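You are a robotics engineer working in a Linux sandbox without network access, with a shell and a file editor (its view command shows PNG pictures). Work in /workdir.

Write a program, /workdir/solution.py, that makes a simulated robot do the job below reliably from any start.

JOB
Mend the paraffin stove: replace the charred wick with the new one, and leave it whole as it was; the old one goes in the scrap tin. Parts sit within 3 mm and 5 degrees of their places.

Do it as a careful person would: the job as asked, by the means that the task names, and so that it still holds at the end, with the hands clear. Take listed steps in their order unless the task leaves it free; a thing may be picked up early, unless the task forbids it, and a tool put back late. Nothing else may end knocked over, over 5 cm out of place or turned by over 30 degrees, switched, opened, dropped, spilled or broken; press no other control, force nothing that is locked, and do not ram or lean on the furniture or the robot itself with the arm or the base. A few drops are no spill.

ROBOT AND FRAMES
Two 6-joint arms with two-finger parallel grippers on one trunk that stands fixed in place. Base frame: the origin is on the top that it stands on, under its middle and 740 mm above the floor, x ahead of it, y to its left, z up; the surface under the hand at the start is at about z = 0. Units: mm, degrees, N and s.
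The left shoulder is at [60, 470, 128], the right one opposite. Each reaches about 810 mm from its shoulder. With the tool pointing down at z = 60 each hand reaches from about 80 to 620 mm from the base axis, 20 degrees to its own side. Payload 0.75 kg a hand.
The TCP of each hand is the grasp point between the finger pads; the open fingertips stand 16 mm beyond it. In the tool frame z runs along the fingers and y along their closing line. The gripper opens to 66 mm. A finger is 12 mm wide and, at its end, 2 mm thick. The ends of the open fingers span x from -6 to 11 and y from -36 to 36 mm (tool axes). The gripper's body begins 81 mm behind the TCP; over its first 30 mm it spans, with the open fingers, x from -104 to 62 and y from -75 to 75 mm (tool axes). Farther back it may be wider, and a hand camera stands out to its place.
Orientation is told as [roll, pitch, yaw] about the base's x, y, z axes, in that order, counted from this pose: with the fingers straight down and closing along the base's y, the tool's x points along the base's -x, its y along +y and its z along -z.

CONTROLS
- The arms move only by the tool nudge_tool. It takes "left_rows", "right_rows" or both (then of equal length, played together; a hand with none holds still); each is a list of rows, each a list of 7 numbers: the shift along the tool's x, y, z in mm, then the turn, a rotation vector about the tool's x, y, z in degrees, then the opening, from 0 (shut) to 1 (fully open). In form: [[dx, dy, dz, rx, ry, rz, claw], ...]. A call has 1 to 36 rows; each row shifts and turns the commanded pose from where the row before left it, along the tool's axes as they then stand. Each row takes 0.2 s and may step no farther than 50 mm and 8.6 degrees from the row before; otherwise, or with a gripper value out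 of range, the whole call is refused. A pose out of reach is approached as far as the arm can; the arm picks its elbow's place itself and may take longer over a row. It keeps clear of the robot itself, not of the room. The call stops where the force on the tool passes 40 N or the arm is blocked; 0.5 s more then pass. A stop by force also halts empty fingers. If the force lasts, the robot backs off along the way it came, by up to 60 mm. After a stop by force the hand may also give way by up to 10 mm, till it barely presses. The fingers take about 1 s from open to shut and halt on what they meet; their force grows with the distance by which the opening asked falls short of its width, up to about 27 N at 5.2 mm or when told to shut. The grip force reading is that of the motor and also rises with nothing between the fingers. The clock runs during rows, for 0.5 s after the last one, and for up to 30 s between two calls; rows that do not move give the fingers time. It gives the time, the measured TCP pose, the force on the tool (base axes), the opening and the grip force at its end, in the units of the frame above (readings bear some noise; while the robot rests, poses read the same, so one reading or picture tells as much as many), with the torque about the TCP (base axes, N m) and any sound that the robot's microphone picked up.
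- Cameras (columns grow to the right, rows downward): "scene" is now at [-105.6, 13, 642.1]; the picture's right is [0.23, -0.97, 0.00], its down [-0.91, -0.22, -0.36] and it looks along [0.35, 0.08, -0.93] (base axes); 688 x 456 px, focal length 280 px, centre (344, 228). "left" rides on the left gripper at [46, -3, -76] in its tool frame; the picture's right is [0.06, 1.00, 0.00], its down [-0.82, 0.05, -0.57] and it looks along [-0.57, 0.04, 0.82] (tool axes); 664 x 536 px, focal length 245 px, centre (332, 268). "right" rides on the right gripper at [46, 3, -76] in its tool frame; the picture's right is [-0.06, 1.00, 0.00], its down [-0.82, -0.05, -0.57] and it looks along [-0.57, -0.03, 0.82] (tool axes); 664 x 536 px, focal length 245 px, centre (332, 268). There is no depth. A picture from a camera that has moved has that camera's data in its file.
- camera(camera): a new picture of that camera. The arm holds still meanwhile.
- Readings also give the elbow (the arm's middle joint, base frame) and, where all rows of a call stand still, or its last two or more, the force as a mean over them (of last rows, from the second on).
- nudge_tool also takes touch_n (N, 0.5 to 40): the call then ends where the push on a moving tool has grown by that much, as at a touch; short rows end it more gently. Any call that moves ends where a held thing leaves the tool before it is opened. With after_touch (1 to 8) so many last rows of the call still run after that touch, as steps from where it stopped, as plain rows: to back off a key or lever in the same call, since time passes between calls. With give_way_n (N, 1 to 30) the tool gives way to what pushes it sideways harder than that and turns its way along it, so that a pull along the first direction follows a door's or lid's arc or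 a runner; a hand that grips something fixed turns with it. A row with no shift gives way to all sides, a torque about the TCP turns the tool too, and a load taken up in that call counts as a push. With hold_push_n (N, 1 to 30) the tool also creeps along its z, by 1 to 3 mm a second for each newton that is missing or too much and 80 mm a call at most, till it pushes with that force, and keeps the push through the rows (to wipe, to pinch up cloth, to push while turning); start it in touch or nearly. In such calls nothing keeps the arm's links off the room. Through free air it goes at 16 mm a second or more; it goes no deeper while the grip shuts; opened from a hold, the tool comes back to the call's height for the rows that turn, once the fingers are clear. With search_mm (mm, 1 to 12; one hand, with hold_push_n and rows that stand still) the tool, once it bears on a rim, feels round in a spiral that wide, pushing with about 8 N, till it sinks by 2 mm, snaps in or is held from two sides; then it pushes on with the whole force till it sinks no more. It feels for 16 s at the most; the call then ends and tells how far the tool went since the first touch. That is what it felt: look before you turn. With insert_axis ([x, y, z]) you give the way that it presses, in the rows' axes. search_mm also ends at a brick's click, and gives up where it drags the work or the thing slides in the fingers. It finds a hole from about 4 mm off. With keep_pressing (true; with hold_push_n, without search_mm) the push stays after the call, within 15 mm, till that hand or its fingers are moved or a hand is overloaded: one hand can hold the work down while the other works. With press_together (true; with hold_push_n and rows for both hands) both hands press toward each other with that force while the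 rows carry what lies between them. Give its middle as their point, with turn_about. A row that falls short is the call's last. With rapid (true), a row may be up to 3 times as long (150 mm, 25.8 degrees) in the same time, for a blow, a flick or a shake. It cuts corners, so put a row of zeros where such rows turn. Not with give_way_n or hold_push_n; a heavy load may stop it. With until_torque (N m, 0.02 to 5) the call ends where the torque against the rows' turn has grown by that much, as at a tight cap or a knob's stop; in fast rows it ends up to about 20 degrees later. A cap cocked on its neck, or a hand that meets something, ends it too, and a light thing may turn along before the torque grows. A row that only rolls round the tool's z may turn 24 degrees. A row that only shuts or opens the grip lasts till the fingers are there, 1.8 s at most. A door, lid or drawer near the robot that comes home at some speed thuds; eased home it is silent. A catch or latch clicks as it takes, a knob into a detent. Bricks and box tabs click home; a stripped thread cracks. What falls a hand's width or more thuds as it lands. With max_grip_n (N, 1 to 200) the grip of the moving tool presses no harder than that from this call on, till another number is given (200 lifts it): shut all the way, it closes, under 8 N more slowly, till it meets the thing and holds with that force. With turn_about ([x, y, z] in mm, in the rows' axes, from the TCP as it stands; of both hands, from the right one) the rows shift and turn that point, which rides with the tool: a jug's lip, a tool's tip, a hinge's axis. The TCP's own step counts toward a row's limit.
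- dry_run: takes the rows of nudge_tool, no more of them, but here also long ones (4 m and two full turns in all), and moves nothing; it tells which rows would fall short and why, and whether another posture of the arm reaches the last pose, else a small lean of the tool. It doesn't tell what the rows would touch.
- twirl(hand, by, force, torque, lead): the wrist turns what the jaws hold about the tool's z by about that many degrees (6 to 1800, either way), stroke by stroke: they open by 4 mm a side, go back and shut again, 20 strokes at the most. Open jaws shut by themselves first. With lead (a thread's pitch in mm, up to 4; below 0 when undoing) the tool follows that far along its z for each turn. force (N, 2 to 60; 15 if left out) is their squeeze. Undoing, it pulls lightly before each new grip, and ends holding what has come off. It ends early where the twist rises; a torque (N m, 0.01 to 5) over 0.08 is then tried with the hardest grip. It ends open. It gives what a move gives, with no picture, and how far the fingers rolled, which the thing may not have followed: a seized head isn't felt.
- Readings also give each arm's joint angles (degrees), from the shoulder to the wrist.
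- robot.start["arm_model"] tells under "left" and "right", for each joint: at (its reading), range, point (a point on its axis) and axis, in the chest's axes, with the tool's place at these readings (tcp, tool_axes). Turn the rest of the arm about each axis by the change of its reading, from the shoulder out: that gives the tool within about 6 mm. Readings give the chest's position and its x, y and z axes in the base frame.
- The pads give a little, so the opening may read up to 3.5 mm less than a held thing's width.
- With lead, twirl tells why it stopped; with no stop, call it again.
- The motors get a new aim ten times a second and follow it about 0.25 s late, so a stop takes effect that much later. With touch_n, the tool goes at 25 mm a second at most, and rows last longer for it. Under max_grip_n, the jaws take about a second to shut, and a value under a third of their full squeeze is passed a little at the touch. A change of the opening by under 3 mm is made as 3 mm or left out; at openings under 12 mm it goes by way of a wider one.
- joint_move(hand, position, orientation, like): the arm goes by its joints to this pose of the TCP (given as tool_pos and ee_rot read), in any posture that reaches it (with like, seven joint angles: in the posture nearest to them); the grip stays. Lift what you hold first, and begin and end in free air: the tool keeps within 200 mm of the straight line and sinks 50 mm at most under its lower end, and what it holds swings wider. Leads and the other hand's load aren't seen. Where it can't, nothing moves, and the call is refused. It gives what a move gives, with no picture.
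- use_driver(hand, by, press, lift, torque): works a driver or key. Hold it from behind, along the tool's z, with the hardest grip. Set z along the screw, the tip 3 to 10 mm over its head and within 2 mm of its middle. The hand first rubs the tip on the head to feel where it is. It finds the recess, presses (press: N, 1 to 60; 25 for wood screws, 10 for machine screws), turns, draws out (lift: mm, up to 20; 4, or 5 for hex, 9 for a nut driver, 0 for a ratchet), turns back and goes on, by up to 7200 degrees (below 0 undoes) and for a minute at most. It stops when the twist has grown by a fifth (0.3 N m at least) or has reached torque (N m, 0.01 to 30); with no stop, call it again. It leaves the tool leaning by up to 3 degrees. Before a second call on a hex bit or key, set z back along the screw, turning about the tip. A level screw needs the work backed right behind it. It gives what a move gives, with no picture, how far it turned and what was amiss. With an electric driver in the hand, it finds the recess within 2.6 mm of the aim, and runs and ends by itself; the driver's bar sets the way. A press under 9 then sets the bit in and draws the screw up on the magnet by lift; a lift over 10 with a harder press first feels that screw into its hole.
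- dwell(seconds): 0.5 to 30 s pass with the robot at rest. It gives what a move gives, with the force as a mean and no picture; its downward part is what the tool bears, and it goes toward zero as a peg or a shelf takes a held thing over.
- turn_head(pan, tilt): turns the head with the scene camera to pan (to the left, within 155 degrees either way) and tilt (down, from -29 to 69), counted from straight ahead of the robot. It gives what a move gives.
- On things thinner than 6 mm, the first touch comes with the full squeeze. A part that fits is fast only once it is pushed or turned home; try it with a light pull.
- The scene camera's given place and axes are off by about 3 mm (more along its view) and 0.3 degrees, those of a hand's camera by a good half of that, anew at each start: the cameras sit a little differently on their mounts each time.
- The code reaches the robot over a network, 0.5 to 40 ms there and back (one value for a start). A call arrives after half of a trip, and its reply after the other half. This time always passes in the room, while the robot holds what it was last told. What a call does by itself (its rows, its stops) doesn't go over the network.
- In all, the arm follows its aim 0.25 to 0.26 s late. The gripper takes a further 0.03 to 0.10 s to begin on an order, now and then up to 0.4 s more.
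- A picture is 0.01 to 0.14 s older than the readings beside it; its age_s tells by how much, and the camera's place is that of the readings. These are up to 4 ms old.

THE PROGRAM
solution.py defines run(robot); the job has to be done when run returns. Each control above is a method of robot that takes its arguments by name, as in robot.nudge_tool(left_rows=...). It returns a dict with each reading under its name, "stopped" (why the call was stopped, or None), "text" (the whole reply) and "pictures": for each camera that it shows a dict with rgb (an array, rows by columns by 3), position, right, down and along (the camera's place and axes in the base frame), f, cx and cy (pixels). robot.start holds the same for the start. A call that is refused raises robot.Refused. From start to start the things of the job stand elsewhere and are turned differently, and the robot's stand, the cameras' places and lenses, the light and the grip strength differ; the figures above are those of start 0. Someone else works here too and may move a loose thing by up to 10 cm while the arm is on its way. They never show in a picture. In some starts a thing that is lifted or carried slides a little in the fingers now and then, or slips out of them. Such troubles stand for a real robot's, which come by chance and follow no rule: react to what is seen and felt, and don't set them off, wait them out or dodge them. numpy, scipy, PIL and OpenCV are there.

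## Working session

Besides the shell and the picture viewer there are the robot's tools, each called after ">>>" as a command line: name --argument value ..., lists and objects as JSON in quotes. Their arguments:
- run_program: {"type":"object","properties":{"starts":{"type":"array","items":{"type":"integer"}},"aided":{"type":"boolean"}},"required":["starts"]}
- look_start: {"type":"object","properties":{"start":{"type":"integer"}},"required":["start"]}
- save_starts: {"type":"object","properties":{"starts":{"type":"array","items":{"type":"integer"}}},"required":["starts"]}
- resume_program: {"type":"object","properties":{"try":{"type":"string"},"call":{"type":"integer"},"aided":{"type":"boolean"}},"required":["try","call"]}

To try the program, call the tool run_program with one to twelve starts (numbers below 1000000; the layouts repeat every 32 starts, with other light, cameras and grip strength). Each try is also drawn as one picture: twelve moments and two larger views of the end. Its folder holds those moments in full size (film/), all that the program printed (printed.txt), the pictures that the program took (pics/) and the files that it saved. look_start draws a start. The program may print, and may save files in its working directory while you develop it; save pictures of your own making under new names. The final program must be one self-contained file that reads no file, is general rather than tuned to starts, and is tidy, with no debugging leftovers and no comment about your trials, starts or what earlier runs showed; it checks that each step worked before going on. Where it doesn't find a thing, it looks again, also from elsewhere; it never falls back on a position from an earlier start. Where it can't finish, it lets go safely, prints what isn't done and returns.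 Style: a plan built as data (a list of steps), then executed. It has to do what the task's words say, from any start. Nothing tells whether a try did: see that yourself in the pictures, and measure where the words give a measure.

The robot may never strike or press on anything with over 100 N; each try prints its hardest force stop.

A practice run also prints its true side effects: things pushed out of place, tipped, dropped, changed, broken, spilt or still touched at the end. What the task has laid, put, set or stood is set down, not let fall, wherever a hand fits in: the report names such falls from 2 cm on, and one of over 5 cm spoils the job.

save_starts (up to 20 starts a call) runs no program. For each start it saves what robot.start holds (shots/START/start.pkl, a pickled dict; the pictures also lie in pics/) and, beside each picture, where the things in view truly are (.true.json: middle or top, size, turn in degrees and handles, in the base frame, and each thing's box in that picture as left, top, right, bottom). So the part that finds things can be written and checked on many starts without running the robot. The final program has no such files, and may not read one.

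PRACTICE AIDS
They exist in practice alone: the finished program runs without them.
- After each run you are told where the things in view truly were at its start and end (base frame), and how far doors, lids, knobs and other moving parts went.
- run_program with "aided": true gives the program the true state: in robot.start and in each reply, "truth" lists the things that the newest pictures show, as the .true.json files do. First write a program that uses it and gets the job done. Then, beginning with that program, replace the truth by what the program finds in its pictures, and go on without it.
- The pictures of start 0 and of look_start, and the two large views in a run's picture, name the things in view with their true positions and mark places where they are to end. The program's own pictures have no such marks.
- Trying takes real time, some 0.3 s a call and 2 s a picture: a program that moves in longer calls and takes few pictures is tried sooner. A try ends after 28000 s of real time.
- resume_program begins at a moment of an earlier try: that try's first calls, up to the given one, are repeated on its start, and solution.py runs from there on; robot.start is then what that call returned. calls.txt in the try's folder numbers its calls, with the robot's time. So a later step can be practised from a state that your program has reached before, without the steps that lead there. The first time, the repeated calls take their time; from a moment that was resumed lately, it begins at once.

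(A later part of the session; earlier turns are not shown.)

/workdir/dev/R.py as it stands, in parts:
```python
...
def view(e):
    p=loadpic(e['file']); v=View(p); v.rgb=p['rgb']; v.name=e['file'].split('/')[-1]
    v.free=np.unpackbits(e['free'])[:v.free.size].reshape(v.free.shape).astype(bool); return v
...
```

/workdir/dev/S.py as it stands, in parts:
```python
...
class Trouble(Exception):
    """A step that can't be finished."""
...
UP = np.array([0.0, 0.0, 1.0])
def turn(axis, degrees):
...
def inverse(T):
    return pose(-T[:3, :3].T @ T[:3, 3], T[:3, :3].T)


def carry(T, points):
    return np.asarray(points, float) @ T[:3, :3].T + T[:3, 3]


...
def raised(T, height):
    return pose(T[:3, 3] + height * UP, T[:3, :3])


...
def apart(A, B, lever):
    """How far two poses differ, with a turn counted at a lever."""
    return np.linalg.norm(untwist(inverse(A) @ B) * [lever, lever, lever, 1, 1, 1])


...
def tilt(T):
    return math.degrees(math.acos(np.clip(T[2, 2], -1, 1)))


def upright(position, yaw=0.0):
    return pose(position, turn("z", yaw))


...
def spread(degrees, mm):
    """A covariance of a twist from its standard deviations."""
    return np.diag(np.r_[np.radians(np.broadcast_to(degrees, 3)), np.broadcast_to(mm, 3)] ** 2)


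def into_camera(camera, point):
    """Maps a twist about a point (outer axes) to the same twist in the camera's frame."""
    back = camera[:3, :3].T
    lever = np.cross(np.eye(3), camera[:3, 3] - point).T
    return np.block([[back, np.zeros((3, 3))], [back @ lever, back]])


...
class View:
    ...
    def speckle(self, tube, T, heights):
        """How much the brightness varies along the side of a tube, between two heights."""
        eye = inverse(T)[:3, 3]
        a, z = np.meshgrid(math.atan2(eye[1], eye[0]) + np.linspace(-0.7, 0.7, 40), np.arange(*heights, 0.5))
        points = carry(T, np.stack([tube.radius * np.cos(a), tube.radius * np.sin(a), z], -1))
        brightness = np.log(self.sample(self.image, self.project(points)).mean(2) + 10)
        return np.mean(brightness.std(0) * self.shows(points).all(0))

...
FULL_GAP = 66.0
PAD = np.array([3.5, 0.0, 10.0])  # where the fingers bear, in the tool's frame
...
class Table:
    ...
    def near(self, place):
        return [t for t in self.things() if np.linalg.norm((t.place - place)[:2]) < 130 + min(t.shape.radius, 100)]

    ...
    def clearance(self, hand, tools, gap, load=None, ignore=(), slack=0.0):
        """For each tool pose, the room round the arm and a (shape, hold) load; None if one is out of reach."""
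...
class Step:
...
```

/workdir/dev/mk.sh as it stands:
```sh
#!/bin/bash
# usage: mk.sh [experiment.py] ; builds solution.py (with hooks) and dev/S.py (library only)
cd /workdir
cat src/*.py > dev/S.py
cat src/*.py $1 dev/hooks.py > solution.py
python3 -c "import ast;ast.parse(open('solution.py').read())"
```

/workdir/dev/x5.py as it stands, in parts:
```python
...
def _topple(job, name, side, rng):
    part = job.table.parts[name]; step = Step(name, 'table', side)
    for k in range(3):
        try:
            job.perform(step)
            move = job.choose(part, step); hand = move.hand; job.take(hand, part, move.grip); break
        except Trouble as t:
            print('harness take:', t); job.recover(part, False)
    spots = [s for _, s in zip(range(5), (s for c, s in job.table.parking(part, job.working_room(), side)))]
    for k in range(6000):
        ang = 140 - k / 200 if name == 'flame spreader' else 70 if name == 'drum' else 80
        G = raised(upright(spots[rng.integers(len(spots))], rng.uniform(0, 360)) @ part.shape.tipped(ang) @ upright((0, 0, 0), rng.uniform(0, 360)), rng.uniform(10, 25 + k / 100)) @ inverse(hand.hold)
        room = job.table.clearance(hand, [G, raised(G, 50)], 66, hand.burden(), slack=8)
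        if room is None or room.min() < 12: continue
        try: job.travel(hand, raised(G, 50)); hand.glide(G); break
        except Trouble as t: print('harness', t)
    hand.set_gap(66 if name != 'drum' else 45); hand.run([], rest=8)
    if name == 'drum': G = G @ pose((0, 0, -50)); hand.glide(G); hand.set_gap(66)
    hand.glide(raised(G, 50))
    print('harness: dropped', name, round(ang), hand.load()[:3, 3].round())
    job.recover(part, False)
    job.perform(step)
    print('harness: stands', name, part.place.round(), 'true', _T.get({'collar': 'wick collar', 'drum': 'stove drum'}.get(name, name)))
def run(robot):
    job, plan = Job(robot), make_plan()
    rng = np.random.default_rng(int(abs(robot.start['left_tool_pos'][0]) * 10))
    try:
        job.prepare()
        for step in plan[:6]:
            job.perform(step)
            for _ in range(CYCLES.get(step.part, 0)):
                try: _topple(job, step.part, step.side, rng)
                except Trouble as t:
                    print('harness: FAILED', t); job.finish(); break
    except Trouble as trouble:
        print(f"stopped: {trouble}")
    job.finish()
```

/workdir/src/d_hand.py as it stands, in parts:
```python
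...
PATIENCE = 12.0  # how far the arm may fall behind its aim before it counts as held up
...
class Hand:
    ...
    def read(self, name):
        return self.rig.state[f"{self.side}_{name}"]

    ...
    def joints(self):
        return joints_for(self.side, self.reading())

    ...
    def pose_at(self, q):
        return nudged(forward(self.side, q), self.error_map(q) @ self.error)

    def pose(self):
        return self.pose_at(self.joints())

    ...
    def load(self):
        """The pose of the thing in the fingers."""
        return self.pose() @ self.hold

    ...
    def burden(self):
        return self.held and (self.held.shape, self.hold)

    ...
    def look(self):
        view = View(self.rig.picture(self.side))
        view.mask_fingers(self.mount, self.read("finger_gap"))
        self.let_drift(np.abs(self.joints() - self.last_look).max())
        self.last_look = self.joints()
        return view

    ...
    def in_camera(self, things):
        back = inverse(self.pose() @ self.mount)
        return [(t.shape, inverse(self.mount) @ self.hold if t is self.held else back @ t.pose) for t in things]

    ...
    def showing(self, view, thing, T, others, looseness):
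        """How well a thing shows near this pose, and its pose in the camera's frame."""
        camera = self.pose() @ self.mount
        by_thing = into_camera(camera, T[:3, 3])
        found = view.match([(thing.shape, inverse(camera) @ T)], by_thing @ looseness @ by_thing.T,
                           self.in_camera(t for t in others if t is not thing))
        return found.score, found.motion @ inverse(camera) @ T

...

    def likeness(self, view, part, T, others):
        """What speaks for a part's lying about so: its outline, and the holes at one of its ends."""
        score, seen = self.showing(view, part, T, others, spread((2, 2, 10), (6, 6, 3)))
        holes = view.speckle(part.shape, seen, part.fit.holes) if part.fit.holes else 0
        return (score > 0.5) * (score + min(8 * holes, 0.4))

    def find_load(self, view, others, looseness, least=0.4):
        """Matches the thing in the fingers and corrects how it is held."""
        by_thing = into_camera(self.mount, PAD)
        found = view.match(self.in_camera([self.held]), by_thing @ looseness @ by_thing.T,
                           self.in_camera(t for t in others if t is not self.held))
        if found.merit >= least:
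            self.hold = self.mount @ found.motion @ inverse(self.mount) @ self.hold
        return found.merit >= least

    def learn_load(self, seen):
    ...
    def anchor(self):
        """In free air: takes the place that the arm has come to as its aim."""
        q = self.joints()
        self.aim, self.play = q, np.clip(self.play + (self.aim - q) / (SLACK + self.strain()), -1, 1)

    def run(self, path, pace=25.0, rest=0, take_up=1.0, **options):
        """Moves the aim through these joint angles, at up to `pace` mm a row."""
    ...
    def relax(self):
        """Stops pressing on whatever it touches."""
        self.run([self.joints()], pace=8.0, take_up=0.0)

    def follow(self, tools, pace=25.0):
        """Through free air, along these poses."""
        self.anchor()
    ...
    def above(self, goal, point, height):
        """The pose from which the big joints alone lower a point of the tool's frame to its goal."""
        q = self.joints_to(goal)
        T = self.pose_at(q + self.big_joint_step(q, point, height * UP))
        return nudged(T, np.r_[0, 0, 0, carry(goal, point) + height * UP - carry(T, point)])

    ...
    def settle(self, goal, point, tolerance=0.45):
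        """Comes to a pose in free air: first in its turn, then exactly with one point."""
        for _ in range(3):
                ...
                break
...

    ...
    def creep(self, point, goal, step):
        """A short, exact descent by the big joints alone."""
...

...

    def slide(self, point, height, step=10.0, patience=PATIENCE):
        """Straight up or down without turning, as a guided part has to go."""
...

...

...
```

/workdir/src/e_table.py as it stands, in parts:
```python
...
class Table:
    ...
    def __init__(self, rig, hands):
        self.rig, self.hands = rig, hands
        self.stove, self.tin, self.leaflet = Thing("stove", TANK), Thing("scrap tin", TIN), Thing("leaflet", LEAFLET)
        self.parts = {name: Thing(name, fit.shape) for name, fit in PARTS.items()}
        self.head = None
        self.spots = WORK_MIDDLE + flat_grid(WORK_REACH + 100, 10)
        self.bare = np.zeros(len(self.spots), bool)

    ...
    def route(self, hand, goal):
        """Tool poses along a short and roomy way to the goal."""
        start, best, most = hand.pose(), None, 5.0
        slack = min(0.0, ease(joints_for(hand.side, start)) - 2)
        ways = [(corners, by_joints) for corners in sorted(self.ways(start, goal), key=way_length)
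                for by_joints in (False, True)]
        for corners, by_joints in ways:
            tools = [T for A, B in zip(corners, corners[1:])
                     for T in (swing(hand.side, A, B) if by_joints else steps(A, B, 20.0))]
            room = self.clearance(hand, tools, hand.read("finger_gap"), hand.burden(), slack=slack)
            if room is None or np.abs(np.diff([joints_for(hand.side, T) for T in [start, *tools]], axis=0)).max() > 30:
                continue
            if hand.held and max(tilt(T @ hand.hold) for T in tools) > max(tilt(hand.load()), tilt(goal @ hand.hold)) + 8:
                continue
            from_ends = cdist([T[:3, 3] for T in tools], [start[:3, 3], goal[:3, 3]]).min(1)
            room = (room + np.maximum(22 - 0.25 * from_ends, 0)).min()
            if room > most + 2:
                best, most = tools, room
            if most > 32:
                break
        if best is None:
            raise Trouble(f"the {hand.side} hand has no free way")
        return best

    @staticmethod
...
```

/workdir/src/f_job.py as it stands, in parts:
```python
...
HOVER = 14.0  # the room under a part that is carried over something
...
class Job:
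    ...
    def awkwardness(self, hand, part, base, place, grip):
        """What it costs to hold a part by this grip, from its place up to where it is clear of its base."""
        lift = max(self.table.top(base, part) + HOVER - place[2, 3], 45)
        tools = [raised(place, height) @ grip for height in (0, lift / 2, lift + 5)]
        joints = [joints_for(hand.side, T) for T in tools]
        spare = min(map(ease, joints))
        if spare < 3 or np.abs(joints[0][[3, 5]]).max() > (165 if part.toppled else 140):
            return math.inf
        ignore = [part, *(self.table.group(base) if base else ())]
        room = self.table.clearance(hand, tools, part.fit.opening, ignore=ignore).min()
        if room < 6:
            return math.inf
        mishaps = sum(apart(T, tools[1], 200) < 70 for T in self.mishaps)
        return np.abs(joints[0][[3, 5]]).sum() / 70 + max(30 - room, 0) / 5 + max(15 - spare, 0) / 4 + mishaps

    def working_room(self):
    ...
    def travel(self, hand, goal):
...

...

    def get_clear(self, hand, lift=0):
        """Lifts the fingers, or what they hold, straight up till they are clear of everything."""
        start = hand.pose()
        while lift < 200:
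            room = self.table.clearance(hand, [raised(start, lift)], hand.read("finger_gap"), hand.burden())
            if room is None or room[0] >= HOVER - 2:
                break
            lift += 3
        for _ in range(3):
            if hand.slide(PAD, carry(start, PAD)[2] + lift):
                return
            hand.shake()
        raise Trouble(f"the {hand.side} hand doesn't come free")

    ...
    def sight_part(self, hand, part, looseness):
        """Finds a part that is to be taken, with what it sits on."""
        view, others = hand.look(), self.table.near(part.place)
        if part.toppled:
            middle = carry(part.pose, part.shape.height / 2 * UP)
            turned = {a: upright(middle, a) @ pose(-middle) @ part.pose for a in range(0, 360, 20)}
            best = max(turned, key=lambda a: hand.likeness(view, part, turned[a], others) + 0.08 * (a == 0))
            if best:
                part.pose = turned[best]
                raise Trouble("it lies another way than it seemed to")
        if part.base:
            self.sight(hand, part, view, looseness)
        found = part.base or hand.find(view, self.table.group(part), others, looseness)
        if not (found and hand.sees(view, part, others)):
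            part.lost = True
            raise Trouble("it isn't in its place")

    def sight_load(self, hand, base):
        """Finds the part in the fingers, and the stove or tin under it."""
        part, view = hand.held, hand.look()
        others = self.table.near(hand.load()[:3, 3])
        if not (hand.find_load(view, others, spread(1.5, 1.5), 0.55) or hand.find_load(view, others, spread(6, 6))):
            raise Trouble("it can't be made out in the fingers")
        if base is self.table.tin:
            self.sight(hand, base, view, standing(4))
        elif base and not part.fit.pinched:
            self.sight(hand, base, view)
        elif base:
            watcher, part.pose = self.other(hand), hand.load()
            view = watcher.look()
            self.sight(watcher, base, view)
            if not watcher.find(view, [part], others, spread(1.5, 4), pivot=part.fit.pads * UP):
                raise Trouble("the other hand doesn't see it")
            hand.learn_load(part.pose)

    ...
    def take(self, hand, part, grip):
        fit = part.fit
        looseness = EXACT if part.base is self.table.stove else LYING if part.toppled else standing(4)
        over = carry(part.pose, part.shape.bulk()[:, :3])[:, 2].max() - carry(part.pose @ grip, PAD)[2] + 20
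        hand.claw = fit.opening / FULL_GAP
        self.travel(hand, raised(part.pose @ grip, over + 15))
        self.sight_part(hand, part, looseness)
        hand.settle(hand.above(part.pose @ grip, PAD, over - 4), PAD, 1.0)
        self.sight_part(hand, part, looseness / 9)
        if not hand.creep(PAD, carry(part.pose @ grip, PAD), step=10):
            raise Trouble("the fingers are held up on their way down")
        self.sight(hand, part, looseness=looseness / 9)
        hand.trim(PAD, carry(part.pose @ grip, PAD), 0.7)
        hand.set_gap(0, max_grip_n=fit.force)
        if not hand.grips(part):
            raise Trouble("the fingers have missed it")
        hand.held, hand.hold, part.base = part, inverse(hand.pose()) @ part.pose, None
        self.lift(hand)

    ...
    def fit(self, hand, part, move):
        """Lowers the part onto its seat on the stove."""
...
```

```bash
cd /workdir && python3 - <<'EOF'
def sub(path, old, new):
    s = open(path).read()
    assert s.count(old) == 1, (path, old, s.count(old))
    open(path, 'w').write(s.replace(old, new))
sub('src/d_hand.py', '''    def likeness(self, view, part, T, others):
        """What speaks for a part's lying about so: its outline, and the holes at one of its ends."""
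        score, seen = self.showing(view, part, T, others, spread((2, 2, 10), (6, 6, 3)))
        holes = view.speckle(part.shape, seen, part.fit.holes) if part.fit.holes else 0
        return (score > 0.5) * (score + min(8 * holes, 0.4))
''', '''    def other_lie(self, view, part, others):
        """The pose of a toppled part if its outline, or the holes at one end, show that it lies another way."""
        middle, best, most = carry(part.pose, part.shape.height / 2 * UP), None, 0.0
        for a in range(0, 360, 20):
            turned = upright(middle, a) @ pose(-middle) @ part.pose
            score, seen = self.showing(view, part, turned, others, spread((2, 2, 10), (6, 6, 3)))
            holes = view.speckle(part.shape, seen, part.fit.holes) if part.fit.holes else 0
            likeness = score + min(8 * holes, 0.4) + 0.08 * (a == 0)
            if score > 0.5 and likeness > most:
                best, most = self.pose() @ self.mount @ seen if a else None, likeness
        return best
''')
sub('src/d_hand.py', '''        self.run([self.joints()], pace=8.0, take_up=0.0)
''', '''        self.run([self.joints()], pace=8.0, take_up=0.0)
        if apart(self.pose(), self.pose_at(self.aim), 0) > PATIENCE:
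            self.anchor()
''')
sub('src/f_job.py', '''        if part.toppled:
            middle = carry(part.pose, part.shape.height / 2 * UP)
            turned = {a: upright(middle, a) @ pose(-middle) @ part.pose for a in range(0, 360, 20)}
            best = max(turned, key=lambda a: hand.likeness(view, part, turned[a], others) + 0.08 * (a == 0))
            if best:
                part.pose = turned[best]
                raise Trouble("it lies another way than it seemed to")
''', '''        lie = hand.other_lie(view, part, others) if part.toppled else None
        if lie is not None:
            part.pose = lie
            raise Trouble("it lies another way than it seemed to")
''')
sub('src/f_job.py', '''        start = hand.pose()
        while lift < 200:
            room = self.table.clearance(hand, [raised(start, lift)], hand.read("finger_gap"), hand.burden())
            if room is None or room[0] >= HOVER - 2:
                break
            lift += 3
        for _ in range(3):
            if hand.slide(PAD, carry(start, PAD)[2] + lift):
''', '''        start, rooms = hand.pose(), {}
        for lift in range(least, 200, 3):
            room = self.table.clearance(hand, [raised(start, lift)], hand.read("finger_gap"), hand.burden())
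            rooms[lift] = math.inf if room is None else room[0]
            if rooms[lift] >= HOVER - 2:
                break
        for _ in range(3):
            if hand.slide(PAD, carry(start, PAD)[2] + max(rooms, key=rooms.get)):
''')
sub('src/f_job.py', 'def get_clear(self, hand, lift=0):', 'def get_clear(self, hand, least=0):')
sub('src/f_job.py', '''        hand.claw = fit.opening / FULL_GAP
        self.travel(hand, raised(part.pose @ grip, over + 15))
        self.sight_part(hand, part, looseness)
        hand.settle(hand.above(part.pose @ grip, PAD, over - 4), PAD, 1.0)
        self.sight_part(hand, part, looseness / 9)
        if not hand.creep(PAD, carry(part.pose @ grip, PAD), step=10):
''', '''        before = raised(grip, 28 if part.toppled and fit.pinched else 0)  # a finger has to go in through the lid
        hand.claw = fit.opening / FULL_GAP
        self.travel(hand, raised(part.pose @ before, over + 15))
        self.sight_part(hand, part, looseness)
        hand.settle(hand.above(part.pose @ before, PAD, over - 4), PAD, 1.0)
        self.sight_part(hand, part, looseness / 9)
        if not hand.creep(PAD, carry(part.pose @ before, PAD), step=10):
''')
EOF
sed -i "s/^CYCLES = .*/CYCLES = {'drum': 4}/; s/for step in plan\[:6\]:/for step in plan[:2]:/; s/70 if name == 'drum'/82 - k \/ 300 if name == 'drum'/" dev/x5.py
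bash dev/mk.sh dev/x5.py
```

```text
(no output)
```

>>> run_program --starts '[14,20,6]' --aided true

```text
start 14: the program ran to its end; ended at 199 s after 142 calls; force stops 0; side effects: none; picture: runs/036_start14/film.png
truly, at the start (base frame, mm): new wick middle [183.0, 285.0, 26.0], turned -157.0 degrees; flame spreader middle [170.0, 100.0, 204.0], turned -90.0 degrees; stove drum middle [170.0, 100.0, 158.0], turned -90.0 degrees; pan support middle [170.0, 100.0, 249.0], turned -90.0 degrees; stove scrap top [142.0, -279.0, 4.0], turned -117.0 degrees; leaflet middle [406.0, 478.0, 133.0], turned -74.0 degrees; scrap tin middle [142.0, -279.0, 15.0], turned -117.0 degrees; paraffin stove middle [170.0, 91.0, 58.0], turned -90.0 degrees
truly, at the end (base frame, mm): new wick middle [183.0, 285.0, 26.0], turned -157.0 degrees; wick collar middle [170.0, 100.0, 100.0], turned -90.0 degrees; inner flame tube middle [170.0, 100.0, 156.0], turned -90.0 degrees; outer flame tube middle [170.0, 100.0, 145.0], turned -90.0 degrees; flame spreader middle [170.0, 100.0, 204.0], turned -90.0 degrees; stove drum middle [575.0, 142.0, 48.0], turned 76.0 degrees; pan support middle [398.0, -64.0, 17.0], turned -90.0 degrees; stove scrap top [142.0, -279.0, 4.0], turned -117.0 degrees; leaflet middle [406.0, 478.0, 133.0], turned -74.0 degrees; scrap tin middle [142.0, -279.0, 15.0], turned -117.0 degrees
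125 harness: dropped drum 82 [582. 224. 148.]
127 the drum has slipped out
133 drum: no hand can get at it
134 drum: no hand can get at it
135 drum: no hand can get at it
136 drum: no hand can get at it
137 drum: no hand can get at it
138 drum: no hand can get at it
139 drum: no hand can get at it
140 drum: no hand can get at it
141 drum: no hand can get at it
142 drum: no hand can get at it
142 harness: FAILED the drum doesn't get to the table

start 20: the program ran to its end; ended at 258 s after 147 calls; force stops 0; side effects: none; picture: runs/036_start20/film.png
truly, at the start (base frame, mm): new wick middle [177.0, 205.0, 26.0], turned 154.0 degrees; flame spreader middle [170.0, 0.0, 204.0], turned -90.0 degrees; stove drum middle [170.0, 0.0, 158.0], turned -90.0 degrees; pan support middle [170.0, 0.0, 249.0], turned -90.0 degrees; stove scrap top [112.0, -239.0, 4.0], turned -75.0 degrees; leaflet middle [402.0, 396.0, 133.0], turned -97.0 degrees; scrap tin middle [112.0, -239.0, 15.0], turned -75.0 degrees
truly, at the end (base frame, mm): new wick middle [177.0, 205.0, 26.0], turned 154.0 degrees; wick collar middle [170.0, 0.0, 100.0], turned -90.0 degrees; inner flame tube middle [170.0, 0.0, 156.0], turned -90.0 degrees; outer flame tube middle [170.0, 0.0, 145.0], turned -90.0 degrees; flame spreader middle [170.0, 0.0, 204.0], turned -90.0 degrees; stove drum middle [-31.0, 130.0, 48.0], turned 4.0 degrees; pan support middle [446.0, -231.0, 17.0], turned -91.0 degrees; stove scrap top [112.0, -239.0, 4.0], turned -75.0 degrees; leaflet middle [402.0, 396.0, 133.0], turned -97.0 degrees; scrap tin middle [112.0, -239.0, 15.0], turned -75.0 degrees
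119 harness: dropped drum 82 [ 45. 116. 148.]
121 the drum has slipped out
133 drum: it lies another way than it seemed to
139 drum: no hand can get at it
140 drum: no hand can get at it
141 drum: no hand can get at it
142 drum: no hand can get at it
143 drum: no hand can get at it
144 drum: no hand can get at it
145 drum: no hand can get at it
146 drum: no hand can get at it
147 drum: no hand can get at it
147 harness: FAILED the drum doesn't get to the table

start 6: the program ran to its end; ended at 227 s after 144 calls; force stops 0; side effects: none; picture: runs/036_start6/film.png
truly, at the start (base frame, mm): new wick middle [109.0, 280.0, 26.0], turned 131.0 degrees; flame spreader middle [170.0, 100.0, 204.0], turned -90.0 degrees; stove drum middle [170.0, 100.0, 158.0], turned -90.0 degrees; pan support middle [170.0, 100.0, 249.0], turned -90.0 degrees; stove scrap top [37.0, -252.0, 4.0], turned -120.0 degrees; leaflet middle [409.0, 424.0, 133.0], turned -95.0 degrees
truly, at the end (base frame, mm): new wick middle [109.0, 280.0, 26.0], turned 131.0 degrees; wick collar middle [170.0, 100.0, 100.0], turned -90.0 degrees; inner flame tube middle [170.0, 100.0, 156.0], turned -90.0 degrees; outer flame tube middle [170.0, 100.0, 145.0], turned -90.0 degrees; flame spreader middle [170.0, 100.0, 204.0], turned -90.0 degrees; stove drum middle [527.0, 105.0, 49.0], turned 98.0 degrees; pan support middle [398.0, -52.0, 17.0], turned -89.0 degrees; stove scrap top [37.0, -252.0, 4.0], turned -120.0 degrees; leaflet middle [409.0, 424.0, 133.0], turned -95.0 degrees; scrap tin middle [37.0, -252.0, 15.0], turned -120.0 degrees
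34    !! call 34 stopped: stopped in row 1 (right hand): the held thing left the tool; the commanded pose is now the measured one
34 pan support: the right hand was stopped: stopped in row 1 (right hand): the held thing left the tool; the commanded pose is now the measured one
36 the pan support has slipped out
127 harness: dropped drum 82 [583. 127. 138.]
129 the drum has slipped out
135 drum: no hand can get at it
136 drum: no hand can get at it
137 drum: no hand can get at it
138 drum: no hand can get at it
139 drum: no hand can get at it
140 drum: no hand can get at it
141 drum: no hand can get at it
142 drum: no hand can get at it
143 drum: no hand can get at it
144 drum: no hand can get at it
144 harness: FAILED the drum doesn't get to the table
```

```bash
cd /workdir && python3 - <<'EOF'
s=open('dev/x5.py').read()
s=s.replace("    for k in range(6000):\n","    if name == 'drum': spots = [np.array([rng.uniform(300, 400), rng.uniform(-330, -230), 0]) for _ in range(20)]\n    for k in range(6000):\n")
s=s.replace("        for step in plan[:2]:\n","        for step in [plan[0], Step('drum', 'table', 'right')]:\n")
open('dev/x5.py','w').write(s)
EOF
bash dev/mk.sh dev/x5.py
```

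```text
(no output)
```

>>> run_program --starts '[14,6]' --aided true

```text
start 14: the program ran to its end; ended at 761 s after 312 calls; force stops 0; side effects: stove drum on the floor; picture: runs/037_start14/film.png
truly, at the start (base frame, mm): new wick middle [183.0, 285.0, 26.0], turned -157.0 degrees; flame spreader middle [170.0, 100.0, 204.0], turned -90.0 degrees; stove drum middle [170.0, 100.0, 158.0], turned -90.0 degrees; pan support middle [170.0, 100.0, 249.0], turned -90.0 degrees; stove scrap top [142.0, -279.0, 4.0], turned -117.0 degrees; leaflet middle [406.0, 478.0, 133.0], turned -74.0 degrees; scrap tin middle [142.0, -279.0, 15.0], turned -117.0 degrees; paraffin stove middle [170.0, 91.0, 58.0], turned -90.0 degrees
truly, at the end (base frame, mm): new wick middle [183.0, 285.0, 26.0], turned -157.0 degrees; wick collar middle [170.0, 100.0, 100.0], turned -90.0 degrees; inner flame tube middle [170.0, 100.0, 156.0], turned -90.0 degrees; outer flame tube middle [170.0, 100.0, 145.0], turned -90.0 degrees; flame spreader middle [170.0, 100.0, 204.0], turned -90.0 degrees; stove drum middle [327.0, -1071.0, -681.0], turned 178.0 degrees; pan support middle [400.0, -65.0, 17.0], turned -90.0 degrees; stove scrap top [142.0, -279.0, 4.0], turned -117.0 degrees; leaflet middle [406.0, 478.0, 133.0], turned -74.0 degrees; scrap tin middle [142.0, -279.0, 15.0], turned -117.0 degrees
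117 harness: dropped drum 82 [ 412. -287.  149.]
119 the drum has slipped out
127 drum: it lies another way than it seemed to
174 harness: stands drum [ 379. -271.    0.] true (378, -268, 86, 105, 0)
199 harness: dropped drum 82 [ 369. -268.  130.]
201 the drum has slipped out
208 harness: stands drum [ 300. -382.    0.] true (299, -378, 86, -86, 0)
233 harness: dropped drum 82 [ 365. -305.  120.]
235 the drum has slipped out
239    !! call 239 heard: thud
243 drum: it lies another way than it seemed to
250 drum: it lies another way than it seemed to
258 drum: it isn't in its place
267 drum: it lies another way than it seemed to
274 drum: it lies another way than it seemed to
282 drum: it lies another way than it seemed to
290 drum: it lies another way than it seemed to
297 drum: it lies another way than it seemed to
304 drum: it lies another way than it seemed to
311 drum: it lies another way than it seemed to
311 harness: FAILED the drum doesn't get to the table

start 6: the program ran to its end; ended at 563 s after 287 calls; force stops 0; side effects: stove drum is still touched; picture: runs/037_start6/film.png
truly, at the start (base frame, mm): new wick middle [109.0, 280.0, 26.0], turned 131.0 degrees; flame spreader middle [170.0, 100.0, 204.0], turned -90.0 degrees; stove drum middle [170.0, 100.0, 158.0], turned -90.0 degrees; pan support middle [170.0, 100.0, 249.0], turned -90.0 degrees; stove scrap top [37.0, -252.0, 4.0], turned -120.0 degrees; leaflet middle [409.0, 424.0, 133.0], turned -95.0 degrees
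truly, at the end (base frame, mm): new wick middle [109.0, 280.0, 26.0], turned 131.0 degrees; wick collar middle [170.0, 101.0, 100.0], turned -90.0 degrees; outer flame tube middle [170.0, 102.0, 145.0], turned -90.0 degrees; flame spreader middle [170.0, 101.0, 204.0], turned -91.0 degrees; stove drum middle [219.0, -485.0, 97.0], turned -53.0 degrees; pan support middle [396.0, -88.0, 17.0], turned -89.0 degrees; stove scrap top [37.0, -252.0, 4.0], turned -120.0 degrees; leaflet middle [409.0, 424.0, 133.0], turned -95.0 degrees; scrap tin middle [37.0, -252.0, 15.0], turned -120.0 degrees
117 harness: dropped drum 82 [ 287. -201.  152.]
119 the drum has slipped out
168 harness: stands drum [ 200. -120.    0.] true (197, -126, 86, -180, 0)
190 harness: dropped drum 82 [ 391. -262.  144.]
192 the drum has slipped out
200 drum: it lies another way than it seemed to
234 drum: it can't be made out in the fingers
240 drum: it can't be made out in the fingers
246 drum: it can't be made out in the fingers
252 drum: it can't be made out in the fingers
258 drum: it can't be made out in the fingers
264 drum: it can't be made out in the fingers
269    !! call 269 stopped: stopped in row 7 (right hand): the held thing left the tool; the commanded pose is now the measured one
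269    !! call 269 heard: thud
269 drum: the right hand was stopped: stopped in row 7 (right hand): the held thing left the tool; the commanded pose is now the measured one
271 the drum has slipped out
279 drum: it lies another way than it seemed to
286 drum: it isn't in its place
286 harness: FAILED the drum doesn't get to the table
```

```bash
cd /workdir && awk '/200 drum: it lies/{f=1} f{print; n++} n>105{exit}' runs/037_start6/debug.txt | grep -v "'scene') [^D]" | grep -v "rot [12][0-9]\.\|(20[0-9], 'right') DRU\|(21[0-2], 'right') DRU" | cut -c1-170; echo; awk '/235 the drum has slipped/{f=1} f{print; n++} n>135{exit}' runs/037_start14/debug.txt | grep -v "'scene') [^D]" | grep -v "DRU sc 0.[0-4]" | cut -c1-170
```

```text
## 200 drum: it lies another way than it seemed to
   200-201 r relax  pad [ 428.7 -269.7  131.9] lag [ 1.4 -0.6  0.1] F [-9. -2. -2.] gap 43.0
   202-203 r set_gap  pad [ 428.9 -269.6  132.1] lag [ 1.6 -0.6  0.3] F [-10.  -2.  -2.] gap 43.0
   203-204 r travel  pad [ 250.5 -420.1  335.8] lag [-0.5 -0.4 -3.6] F [ 1. -0. -5.] gap 43.0
== 205 drum->table right cost 5.0 lean 35 az -89 64 from [ 393. -292.   49.] goal [ 200. -120.    0.] yaw -45
   205-206 r travel  pad [ 258.8 -159.   134.5] lag [ 3.9 -2.3  1.2] F [-1. -8. -0.] gap 43.0
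   207-210 r settle  pad [ 253.2 -159.4  114. ] lag [0. 0. 0.] F [-1. -1.  3.] gap 43.0
   211-219 r creep True pad [ 252.3 -159.3   42. ] lag [-0.8 -1.  -1.2] F [-1. -7.  3.] gap 43.0
        m191 (220, 'right') DRU sc 0.89 seen 0.71 sur 0.1 rot 0.2 d [-0.51 -0.38  0.6 ]
   223-224 r set_gap  pad [ 277.2 -172.7   40.7] lag [0.7 1.3 0.4] F [ 0. -1.  1.] gap 24.4
   224-230 r slide True pad [ 277.4 -173.2   90.7] lag [ 0.1  0.1 -1.7] F [-0.  0. -8.] gap 22.8 load [ 391.  -295.3   96.8] tilt [-47.6  31.9] yaw 146
        T stove drum (310, -253, 72, -106, 72)
        m192 (231, 'right') DRU sc 0.33 seen 0.61 sur 13.7 rot 4.0 d [-8.07 -9.91 -4.02]
   230-231 r sight_load  pad [ 277.4 -173.3   90.6] lag [ 0.1  0.1 -1.7] F [-0.  0. -8.] gap 22.8 load [ 373.1 -302.7   45.5] tilt [-41.8  35.3] yaw 139
   231-233 r travel  pad [ 176.2 -149.3  190.7] lag [-0.7  0.1 -2.2] F [-1. -9. -7.] gap 22.4 load [ 199.2 -120.9   27.7] tilt [0.  0.3] yaw -45
        T stove drum (236, -162, 127, 95, 38)
        m194 (234, 'right') DRU sc 0.27 seen 0.58 sur 10.8 rot 3.0 d [-1.83  2.1   0.14]
        m195 (234, 'right') DRU sc 0.30 seen 0.58 sur 1.3 rot 4.6 d [10.98  1.05  2.66]
## 234 drum: it can't be made out in the fingers
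   234-235 r relax  pad [ 175.5 -149.5  190.4] lag [-0.7 -0.1  0.1] F [-0. -6. -5.] gap 22.3 load [ 198.2 -120.8   27.4] tilt [0.1 0.2] yaw -45
   236-237 r travel  pad [ 247.5 -419.5  337. ] lag [-2.2  0.6 -2.4] F [-0.  0. -9.] gap 22.3 load [ 350.9 -436.1  206.7] tilt [-32.4  -6.7] yaw -168
        T stove drum (252, -463, 256, -22, 3)
== 238 drum->table right cost 1.8 lean 18 az -85 34 from [ 391. -294.   49.] goal [ 200. -120.    0.] yaw -75
   238-239 r travel  pad [ 167.8 -133.1  194. ] lag [2.4 0.8 1.1] F [ -3. -10.  -7.] gap 22.3 load [ 204.  -120.    31.4] tilt [-0.5  0.2] yaw -75
        T stove drum (216, -176, 132, 65, 38)
        m201 (240, 'right') DRU sc 0.25 seen 0.58 sur 8.5 rot 2.6 d [1.79 1.1  1.77]
        m202 (240, 'right') DRU sc 0.30 seen 0.58 sur 2.8 rot 8.3 d [ -2.87 -16.6   -3.28]
## 240 drum: it can't be made out in the fingers
   240-241 r relax  pad [ 169.7 -132.9  197.8] lag [1.8 0.2 3.8] F [-1. -8. -7.] gap 22.3 load [ 207.1 -120.2   35.4] tilt [-1.   0.4] yaw -75
   242-243 r travel  pad [ 249.2 -420.4  334.8] lag [-0.5 -0.5 -4.6] F [-0.  1. -8.] gap 22.3 load [ 353.  -437.2  204.9] tilt [-32.8  -6.7] yaw -169
        T stove drum (254, -463, 253, -22, 2)
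== 244 drum->table right cost 1.9 lean 18 az -85 -40 from [ 391. -294.   49.] goal [ 200. -120.    0.] yaw -150
   244-245 r travel  pad [180.6 -91.5 193.2] lag [ 2.7 -1.3  0.4] F [ -4. -11.  -7.] gap 22.3 load [ 207.1 -122.5   31.1] tilt [-1.4  0.4] yaw -150
        T stove drum (158, -156, 130, -9, 37)
        m208 (246, 'right') DRU sc 0.24 seen 0.58 sur 10.0 rot 2.8 d [-0.81  1.78 -0.27]
        m209 (246, 'right') DRU sc 0.26 seen 0.58 sur 0.9 rot 3.1 d [3.34 5.84 2.59]
## 246 drum: it can't be made out in the fingers
   246-247 r relax  pad [184.  -92.5 193.2] lag [ 3.3 -0.9  0.1] F [ 0.  0. -5.] gap 22.3 load [ 213.7 -124.9   32. ] tilt [-2.5  0.9] yaw -150
   248-249 r travel  pad [ 248.5 -419.4  336.8] lag [-0.8  0.7 -2.6] F [ 1.  0. -6.] gap 22.3 load [ 347.5 -436.4  203.2] tilt [-30.9  -6.5] yaw -169
        T stove drum (251, -463, 255, -22, 5)
== 250 drum->table right cost 2.0 lean 18 az -85 4 from [ 391. -294.   49.] goal [ 200. -120.    0.] yaw -105
   250-251 r travel  pad [ 164.7 -115.2  195.3] lag [ 1.5 -0.5  2.4] F [ -2. -11.  -6.] gap 22.3 load [ 204.3 -120.6   33. ] tilt [-0.9  0.1] yaw -105
        T stove drum (189, -176, 132, 36, 37)
        m215 (252, 'right') DRU sc 0.28 seen 0.58 sur 10.2 rot 2.8 d [0.14 2.56 0.64]

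## 235 the drum has slipped out
   235-236 r set_gap  pad [ 317.9 -157.4  179.5] lag [-0.1  0.1  0.1] F [ 1.  6. -3.] gap 43.1
        T stove drum (340, -190, 89, -110, 53)
        T pan support (400, -65, 17, -90, 0)
   237-238 r set_gap  pad [ 317.8 -157.4  178.9] lag [-0.1  0.1  0.1] F [ 2.  7. -3.] gap 43.1
## 239    !! call 239 heard: thud
   238-239 r travel  pad [ 246.9 -423.9  334. ] lag [-4.2 -4.3 -5.5] F [ 1.  0. -6.] gap 42.8
        T stove drum (322, -617, 36, 140, 165)
        T stove drum (339, -1068, -674, 180, 88)
== 241 drum->table right cost 5.7 lean 35 az -125 -78 from [ 319. -685.   49.] goal [ 400. -240.    0.] yaw 135
   241-242 r travel  pad [ 430.5 -523.6  137. ] lag [-0.8  3.6  3.6] F [-13.  -2.  -2.] gap 42.8
        T stove drum (327, -1071, -681, 178, 90)
        m173 (243, 'right') DRU sc 0.64 seen 0.90 sur 9.2 rot 16.1 d [ 5.48  4.44 -4.17]
## 243 drum: it lies another way than it seemed to
   243-244 r relax  pad [ 430.7 -520.6  139.5] lag [0.3 2.9 2.6] F [-5. -1. -4.] gap 42.8
   245-246 r set_gap  pad [ 430.7 -520.6  139.6] lag [0.3 2.9 2.7] F [-6. -2. -5.] gap 42.8
   246-247 r travel  pad [ 248.5 -421.   339.7] lag [-2.6 -1.4  0.2] F [-0.  0. -7.] gap 42.8
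== 248 drum->table right cost 5.9 lean 35 az -46 69 from [ 408. -710.   54.] goal [ 400. -240.    0.] yaw -75
   248-249 r travel  pad [ 342.3 -525.1  143.2] lag [-2.4  2.1  3.5] F [-5. -2. -2.] gap 42.8
        m208 (250, 'right') DRU sc 0.57 seen 1.00 sur 11.1 rot 13.4 d [ -3.    -4.53 -21.24]
## 250 drum: it lies another way than it seemed to
   250-251 r relax  pad [ 340.4 -524.   143.3] lag [-1.9  1.1  0.1] F [ 0. -1. -6.] gap 42.8
   252-253 r set_gap  pad [ 340.2 -523.9  143.2] lag [-2.1  1.1 -0. ] F [ 2.  0. -5.] gap 42.8
   253-254 r travel  pad [ 249.  -421.3  339.8] lag [-2.1 -1.6  0.4] F [-3.  1. -7.] gap 42.8
== 255 drum->table right cost 5.3 lean 35 az -116 69 from [ 310. -692.   49.] goal [ 400. -240.    0.] yaw -75
   255-257 r travel  pad [ 467.3 -578.3  133.2] lag [ 0.8  0.8 -0.3] F [-15.  -1.  -1.] gap 42.8
## 258 drum: it isn't in its place
   258-259 r relax  pad [ 467.  -577.1  135.2] lag [-0.2  1.2  2. ] F [-10.  -0.  -3.] gap 42.8
   260-261 r set_gap  pad [ 467.  -577.2  135.2] lag [-0.2  1.1  2. ] F [-7. -1. -2.] gap 42.8
   261-263 r travel  pad [ 250.3 -420.   338. ] lag [-0.8 -0.3 -1.5] F [ 0.  2. -6.] gap 42.8
        m240 (265, 'scene') DRU sc 0.67 seen 1.00 sur 12.8 rot 2.6 d [-8.47 -7.64  3.34]
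== 265 drum->table right cost 5.9 lean 35 az -122 -78 from [ 341. -708.   49.] goal [ 400. -240.    0.] yaw 135
   265-266 r travel  pad [ 454.8 -548.5  135.1] lag [1.5 1.7 1.7] F [-14.  -2.  -1.] gap 42.8
        m244 (267, 'right') DRU sc 0.64 seen 0.99 sur 4.5 rot 12.9 d [ -2.1   -4.18 -11.72]
        m245 (267, 'right') DRU sc 0.65 seen 1.00 sur 2.5 rot 7.1 d [-5.43 -2.81 -5.13]
        m253 (267, 'right') DRU sc 0.51 seen 0.79 sur 6.3 rot 14.8 d [ -1.04  -4.29 -13.8 ]
        m254 (267, 'right') DRU sc 0.50 seen 1.00 sur 9.9 rot 7.2 d [ -5.32  -6.93 -11.21]
## 267 drum: it lies another way than it seemed to
   267-268 r relax  pad [ 455.4 -545.6  136.1] lag [0.6 2.9 1. ] F [ 7.  1. -2.] gap 42.8
   269-270 r set_gap  pad [ 455.5 -545.4  136.1] lag [0.7 3.1 1. ] F [ 3. -0. -2.] gap 42.8
   270-271 r travel  pad [ 249.  -421.1  340. ] lag [-2.1 -1.3  0.5] F [ 0.  0. -6.] gap 42.8
== 272 drum->table right cost 5.9 lean 35 az -51 69 from [ 451. -712.   46.] goal [ 400. -240.    0.] yaw -75
```

```bash
cd /workdir && python3 - <<'EOF'
def sub(path, old, new):
    s = open(path).read()
    assert s.count(old) == 1, (path, old, s.count(old))
    open(path, 'w').write(s.replace(old, new))
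sub('src/d_hand.py', '''    def find_load(self, view, others, looseness, least=0.4):
        """Matches the thing in the fingers and corrects how it is held."""
        by_thing = into_camera(self.mount, PAD)
        found = view.match(self.in_camera([self.held]), by_thing @ looseness @ by_thing.T,
                           self.in_camera(t for t in others if t is not self.held))
        if found.merit >= least:
            self.hold = self.mount @ found.motion @ inverse(self.mount) @ self.hold
        return found.merit >= least
''', '''    def find_load(self, view, others):
        """Matches the thing in the fingers, where it may have slid or swung, and corrects how it is held."""
        by_thing, others = into_camera(self.mount, PAD), self.in_camera(t for t in others if t is not self.held)

        def match(swing, looseness):
            T = inverse(self.mount) @ pose(PAD, turn("y", swing)) @ pose(-PAD) @ self.hold
            found = view.match([(self.held.shape, T)], by_thing @ looseness @ by_thing.T, others)
            return found.merit - 0.003 * abs(swing), self.mount @ found.motion @ T

        merit, hold = match(0, spread(1.5, 1.5))
        if merit < 0.55:
            merit, hold = max((match(swing, spread(6, 6)) for swing in range(-45, 46, 15)), key=lambda pair: pair[0])
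        if merit >= 0.4:
            self.hold = hold
        return merit >= 0.4
''')
sub('src/f_job.py', '''        part, view = hand.held, hand.look()
        others = self.table.near(hand.load()[:3, 3])
        if not (hand.find_load(view, others, spread(1.5, 1.5), 0.55) or hand.find_load(view, others, spread(6, 6))):
            raise Trouble("it can't be made out in the fingers")
''', '''        part, hold, view = hand.held, hand.hold, hand.look()
        others = self.table.near(hand.load()[:3, 3])
        if not hand.find_load(view, others):
            raise Trouble("it can't be made out in the fingers")
        if tilt(inverse(hold) @ hand.hold) > 15:
            raise Trouble("it has swung in the fingers")
''')
EOF
bash dev/mk.sh dev/x5.py
```

```text
(no output)
```

>>> run_program --starts '[6]' --aided true

```text
start 6: the program ran to its end; ended at 329 s after 137 calls; force stops 0; side effects: none; picture: runs/038_start6/film.png
truly, at the start (base frame, mm): new wick middle [109.0, 280.0, 26.0], turned 131.0 degrees; flame spreader middle [170.0, 100.0, 204.0], turned -90.0 degrees; stove drum middle [170.0, 100.0, 158.0], turned -90.0 degrees; pan support middle [170.0, 100.0, 249.0], turned -90.0 degrees; stove scrap top [37.0, -252.0, 4.0], turned -120.0 degrees; leaflet middle [409.0, 424.0, 133.0], turned -95.0 degrees
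truly, at the end (base frame, mm): new wick middle [109.0, 280.0, 26.0], turned 131.0 degrees; wick collar middle [170.0, 100.0, 100.0], turned -90.0 degrees; outer flame tube middle [170.0, 100.0, 145.0], turned -89.0 degrees; flame spreader middle [170.0, 100.0, 204.0], turned -90.0 degrees; stove drum middle [377.0, -191.0, 48.0], turned -72.0 degrees; pan support middle [397.0, -58.0, 17.0], turned -89.0 degrees; stove scrap top [37.0, -252.0, 4.0], turned -120.0 degrees; leaflet middle [409.0, 424.0, 133.0], turned -95.0 degrees; scrap tin middle [37.0, -252.0, 15.0], turned -120.0 degrees
120 harness: dropped drum 82 [ 373. -290.  146.]
122 the drum has slipped out
128 drum: the right hand has no free way
129 drum: the right hand has no free way
130 drum: the right hand has no free way
131 drum: the right hand has no free way
132 drum: the right hand has no free way
133 drum: the right hand has no free way
134 drum: the right hand has no free way
135 drum: the right hand has no free way
136 drum: the right hand has no free way
137 drum: the right hand has no free way
137 harness: FAILED the drum doesn't get to the table
```

```bash
cd /workdir && python3 - <<'EOF'
def sub(path, old, new):
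    s = open(path).read()
    assert s.count(old) == 1, (path, old, s.count(old))
    open(path, 'w').write(s.replace(old, new))
sub('src/e_table.py', '''        if best is None:
            raise Trouble(f"the {hand.side} hand has no free way")
''', '''        if best is None:
            self.dead_ends.append(goal)
            raise Trouble(f"the {hand.side} hand has no free way")
''')
sub('src/e_table.py', '''        self.head = None
''', '''        self.head = None
        self.dead_ends = []  # tool poses to which no way was found
''')
sub('src/f_job.py', '''        mishaps = sum(apart(T, tools[1], 200) < 70 for T in self.mishaps)
''', '''        mishaps = sum(apart(T, tools[1], 200) < 70 for T in self.mishaps)
        mishaps += 4 * sum(apart(T, tools[2], 200) < 70 for T in self.table.dead_ends)
''')
EOF
bash dev/mk.sh dev/x5.py
```

```text
(no output)
```

>>> run_program --starts '[6,28]' --aided true

```text
start 6: the program ran to its end; ended at 1038 s after 476 calls; force stops 0; side effects: none; picture: runs/039_start6/film.png
truly, at the start (base frame, mm): new wick middle [109.0, 280.0, 26.0], turned 131.0 degrees; flame spreader middle [170.0, 100.0, 204.0], turned -90.0 degrees; stove drum middle [170.0, 100.0, 158.0], turned -90.0 degrees; pan support middle [170.0, 100.0, 249.0], turned -90.0 degrees; stove scrap top [37.0, -252.0, 4.0], turned -120.0 degrees; leaflet middle [409.0, 424.0, 133.0], turned -95.0 degrees
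truly, at the end (base frame, mm): new wick middle [109.0, 280.0, 26.0], turned 131.0 degrees; wick collar middle [170.0, 102.0, 100.0], turned -89.0 degrees; outer flame tube middle [171.0, 104.0, 145.0], turned -89.0 degrees; flame spreader middle [170.0, 101.0, 204.0], turned -91.0 degrees; stove drum middle [342.0, -354.0, 86.0], turned -133.0 degrees; pan support middle [398.0, -55.0, 17.0], turned -89.0 degrees; stove scrap top [37.0, -252.0, 4.0], turned -120.0 degrees; leaflet middle [409.0, 424.0, 133.0], turned -95.0 degrees; scrap tin middle [37.0, -252.0, 15.0], turned -120.0 degrees
118 harness: dropped drum 82 [ 287. -205.  147.]
120 the drum has slipped out
151 drum: it has swung in the fingers
156 drum: it has swung in the fingers
178 harness: stands drum [ 200. -129.    0.] true (197, -133, 86, -179, 0)
201 harness: dropped drum 82 [ 383. -283.  155.]
203 the drum has slipped out
209 drum: the right hand has no free way
212 drum: it lies another way than it seemed to
243 drum: it has swung in the fingers
249 drum: it has swung in the fingers
271 harness: stands drum [ 200. -131.    0.] true (197, -137, 86, 68, 0)
295 harness: dropped drum 82 [ 353. -194.  143.]
297 the drum has slipped out
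308 drum: it lies another way than it seemed to
316 drum: it lies another way than it seemed to
326 drum: it lies another way than it seemed to
335 drum: it lies another way than it seemed to
364 drum: it has swung in the fingers
386 harness: stands drum [ 199. -130.    0.] true (196, -135, 86, -102, 0)
411 harness: dropped drum 82 [ 323. -220.  104.]
413 the drum has slipped out
421 drum: it lies another way than it seemed to
428 drum: it lies another way than it seemed to
435 drum: it lies another way than it seemed to
442 drum: it lies another way than it seemed to
449 drum: it lies another way than it seemed to
456 drum: it lies another way than it seemed to
463 drum: it lies another way than it seemed to
470 drum: it isn't in its place
476 harness: stands drum [ 345. -348.    0.] true (342, -354, 86, -133, 0)

start 28: the program ran to its end; ended at 398 s after 189 calls; force stops 0; side effects: none; picture: runs/039_start28/film.png
truly, at the start (base frame, mm): new wick middle [136.0, 258.0, 26.0], turned 86.0 degrees; flame spreader middle [170.0, 100.0, 204.0], turned -90.0 degrees; stove drum middle [170.0, 100.0, 158.0], turned -90.0 degrees; pan support middle [170.0, 100.0, 249.0], turned -90.0 degrees; stove scrap top [36.0, -216.0, 4.0], turned -75.0 degrees; leaflet middle [471.0, 417.0, 133.0], turned -81.0 degrees; paraffin stove middle [170.0, 91.0, 58.0], turned -90.0 degrees
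truly, at the end (base frame, mm): new wick middle [136.0, 258.0, 26.0], turned 86.0 degrees; wick collar middle [170.0, 102.0, 100.0], turned -89.0 degrees; outer flame tube middle [170.0, 102.0, 145.0], turned -89.0 degrees; flame spreader middle [170.0, 100.0, 204.0], turned -90.0 degrees; stove drum middle [296.0, -291.0, 49.0], turned -105.0 degrees; pan support middle [392.0, -57.0, 17.0], turned -90.0 degrees; stove scrap top [36.0, -216.0, 4.0], turned -75.0 degrees; leaflet middle [471.0, 417.0, 133.0], turned -81.0 degrees
121 harness: dropped drum 82 [ 303. -223.  151.]
123 the drum has slipped out
131 drum: it lies another way than it seemed to
138 drum: it lies another way than it seemed to
143 drum: the right hand has no free way
146 drum: it lies another way than it seemed to
153 drum: it lies another way than it seemed to
160 drum: it lies another way than it seemed to
167 drum: it lies another way than it seemed to
174 drum: it lies another way than it seemed to
181 drum: it lies another way than it seemed to
188 drum: it lies another way than it seemed to
188 harness: FAILED the drum doesn't get to the table
```

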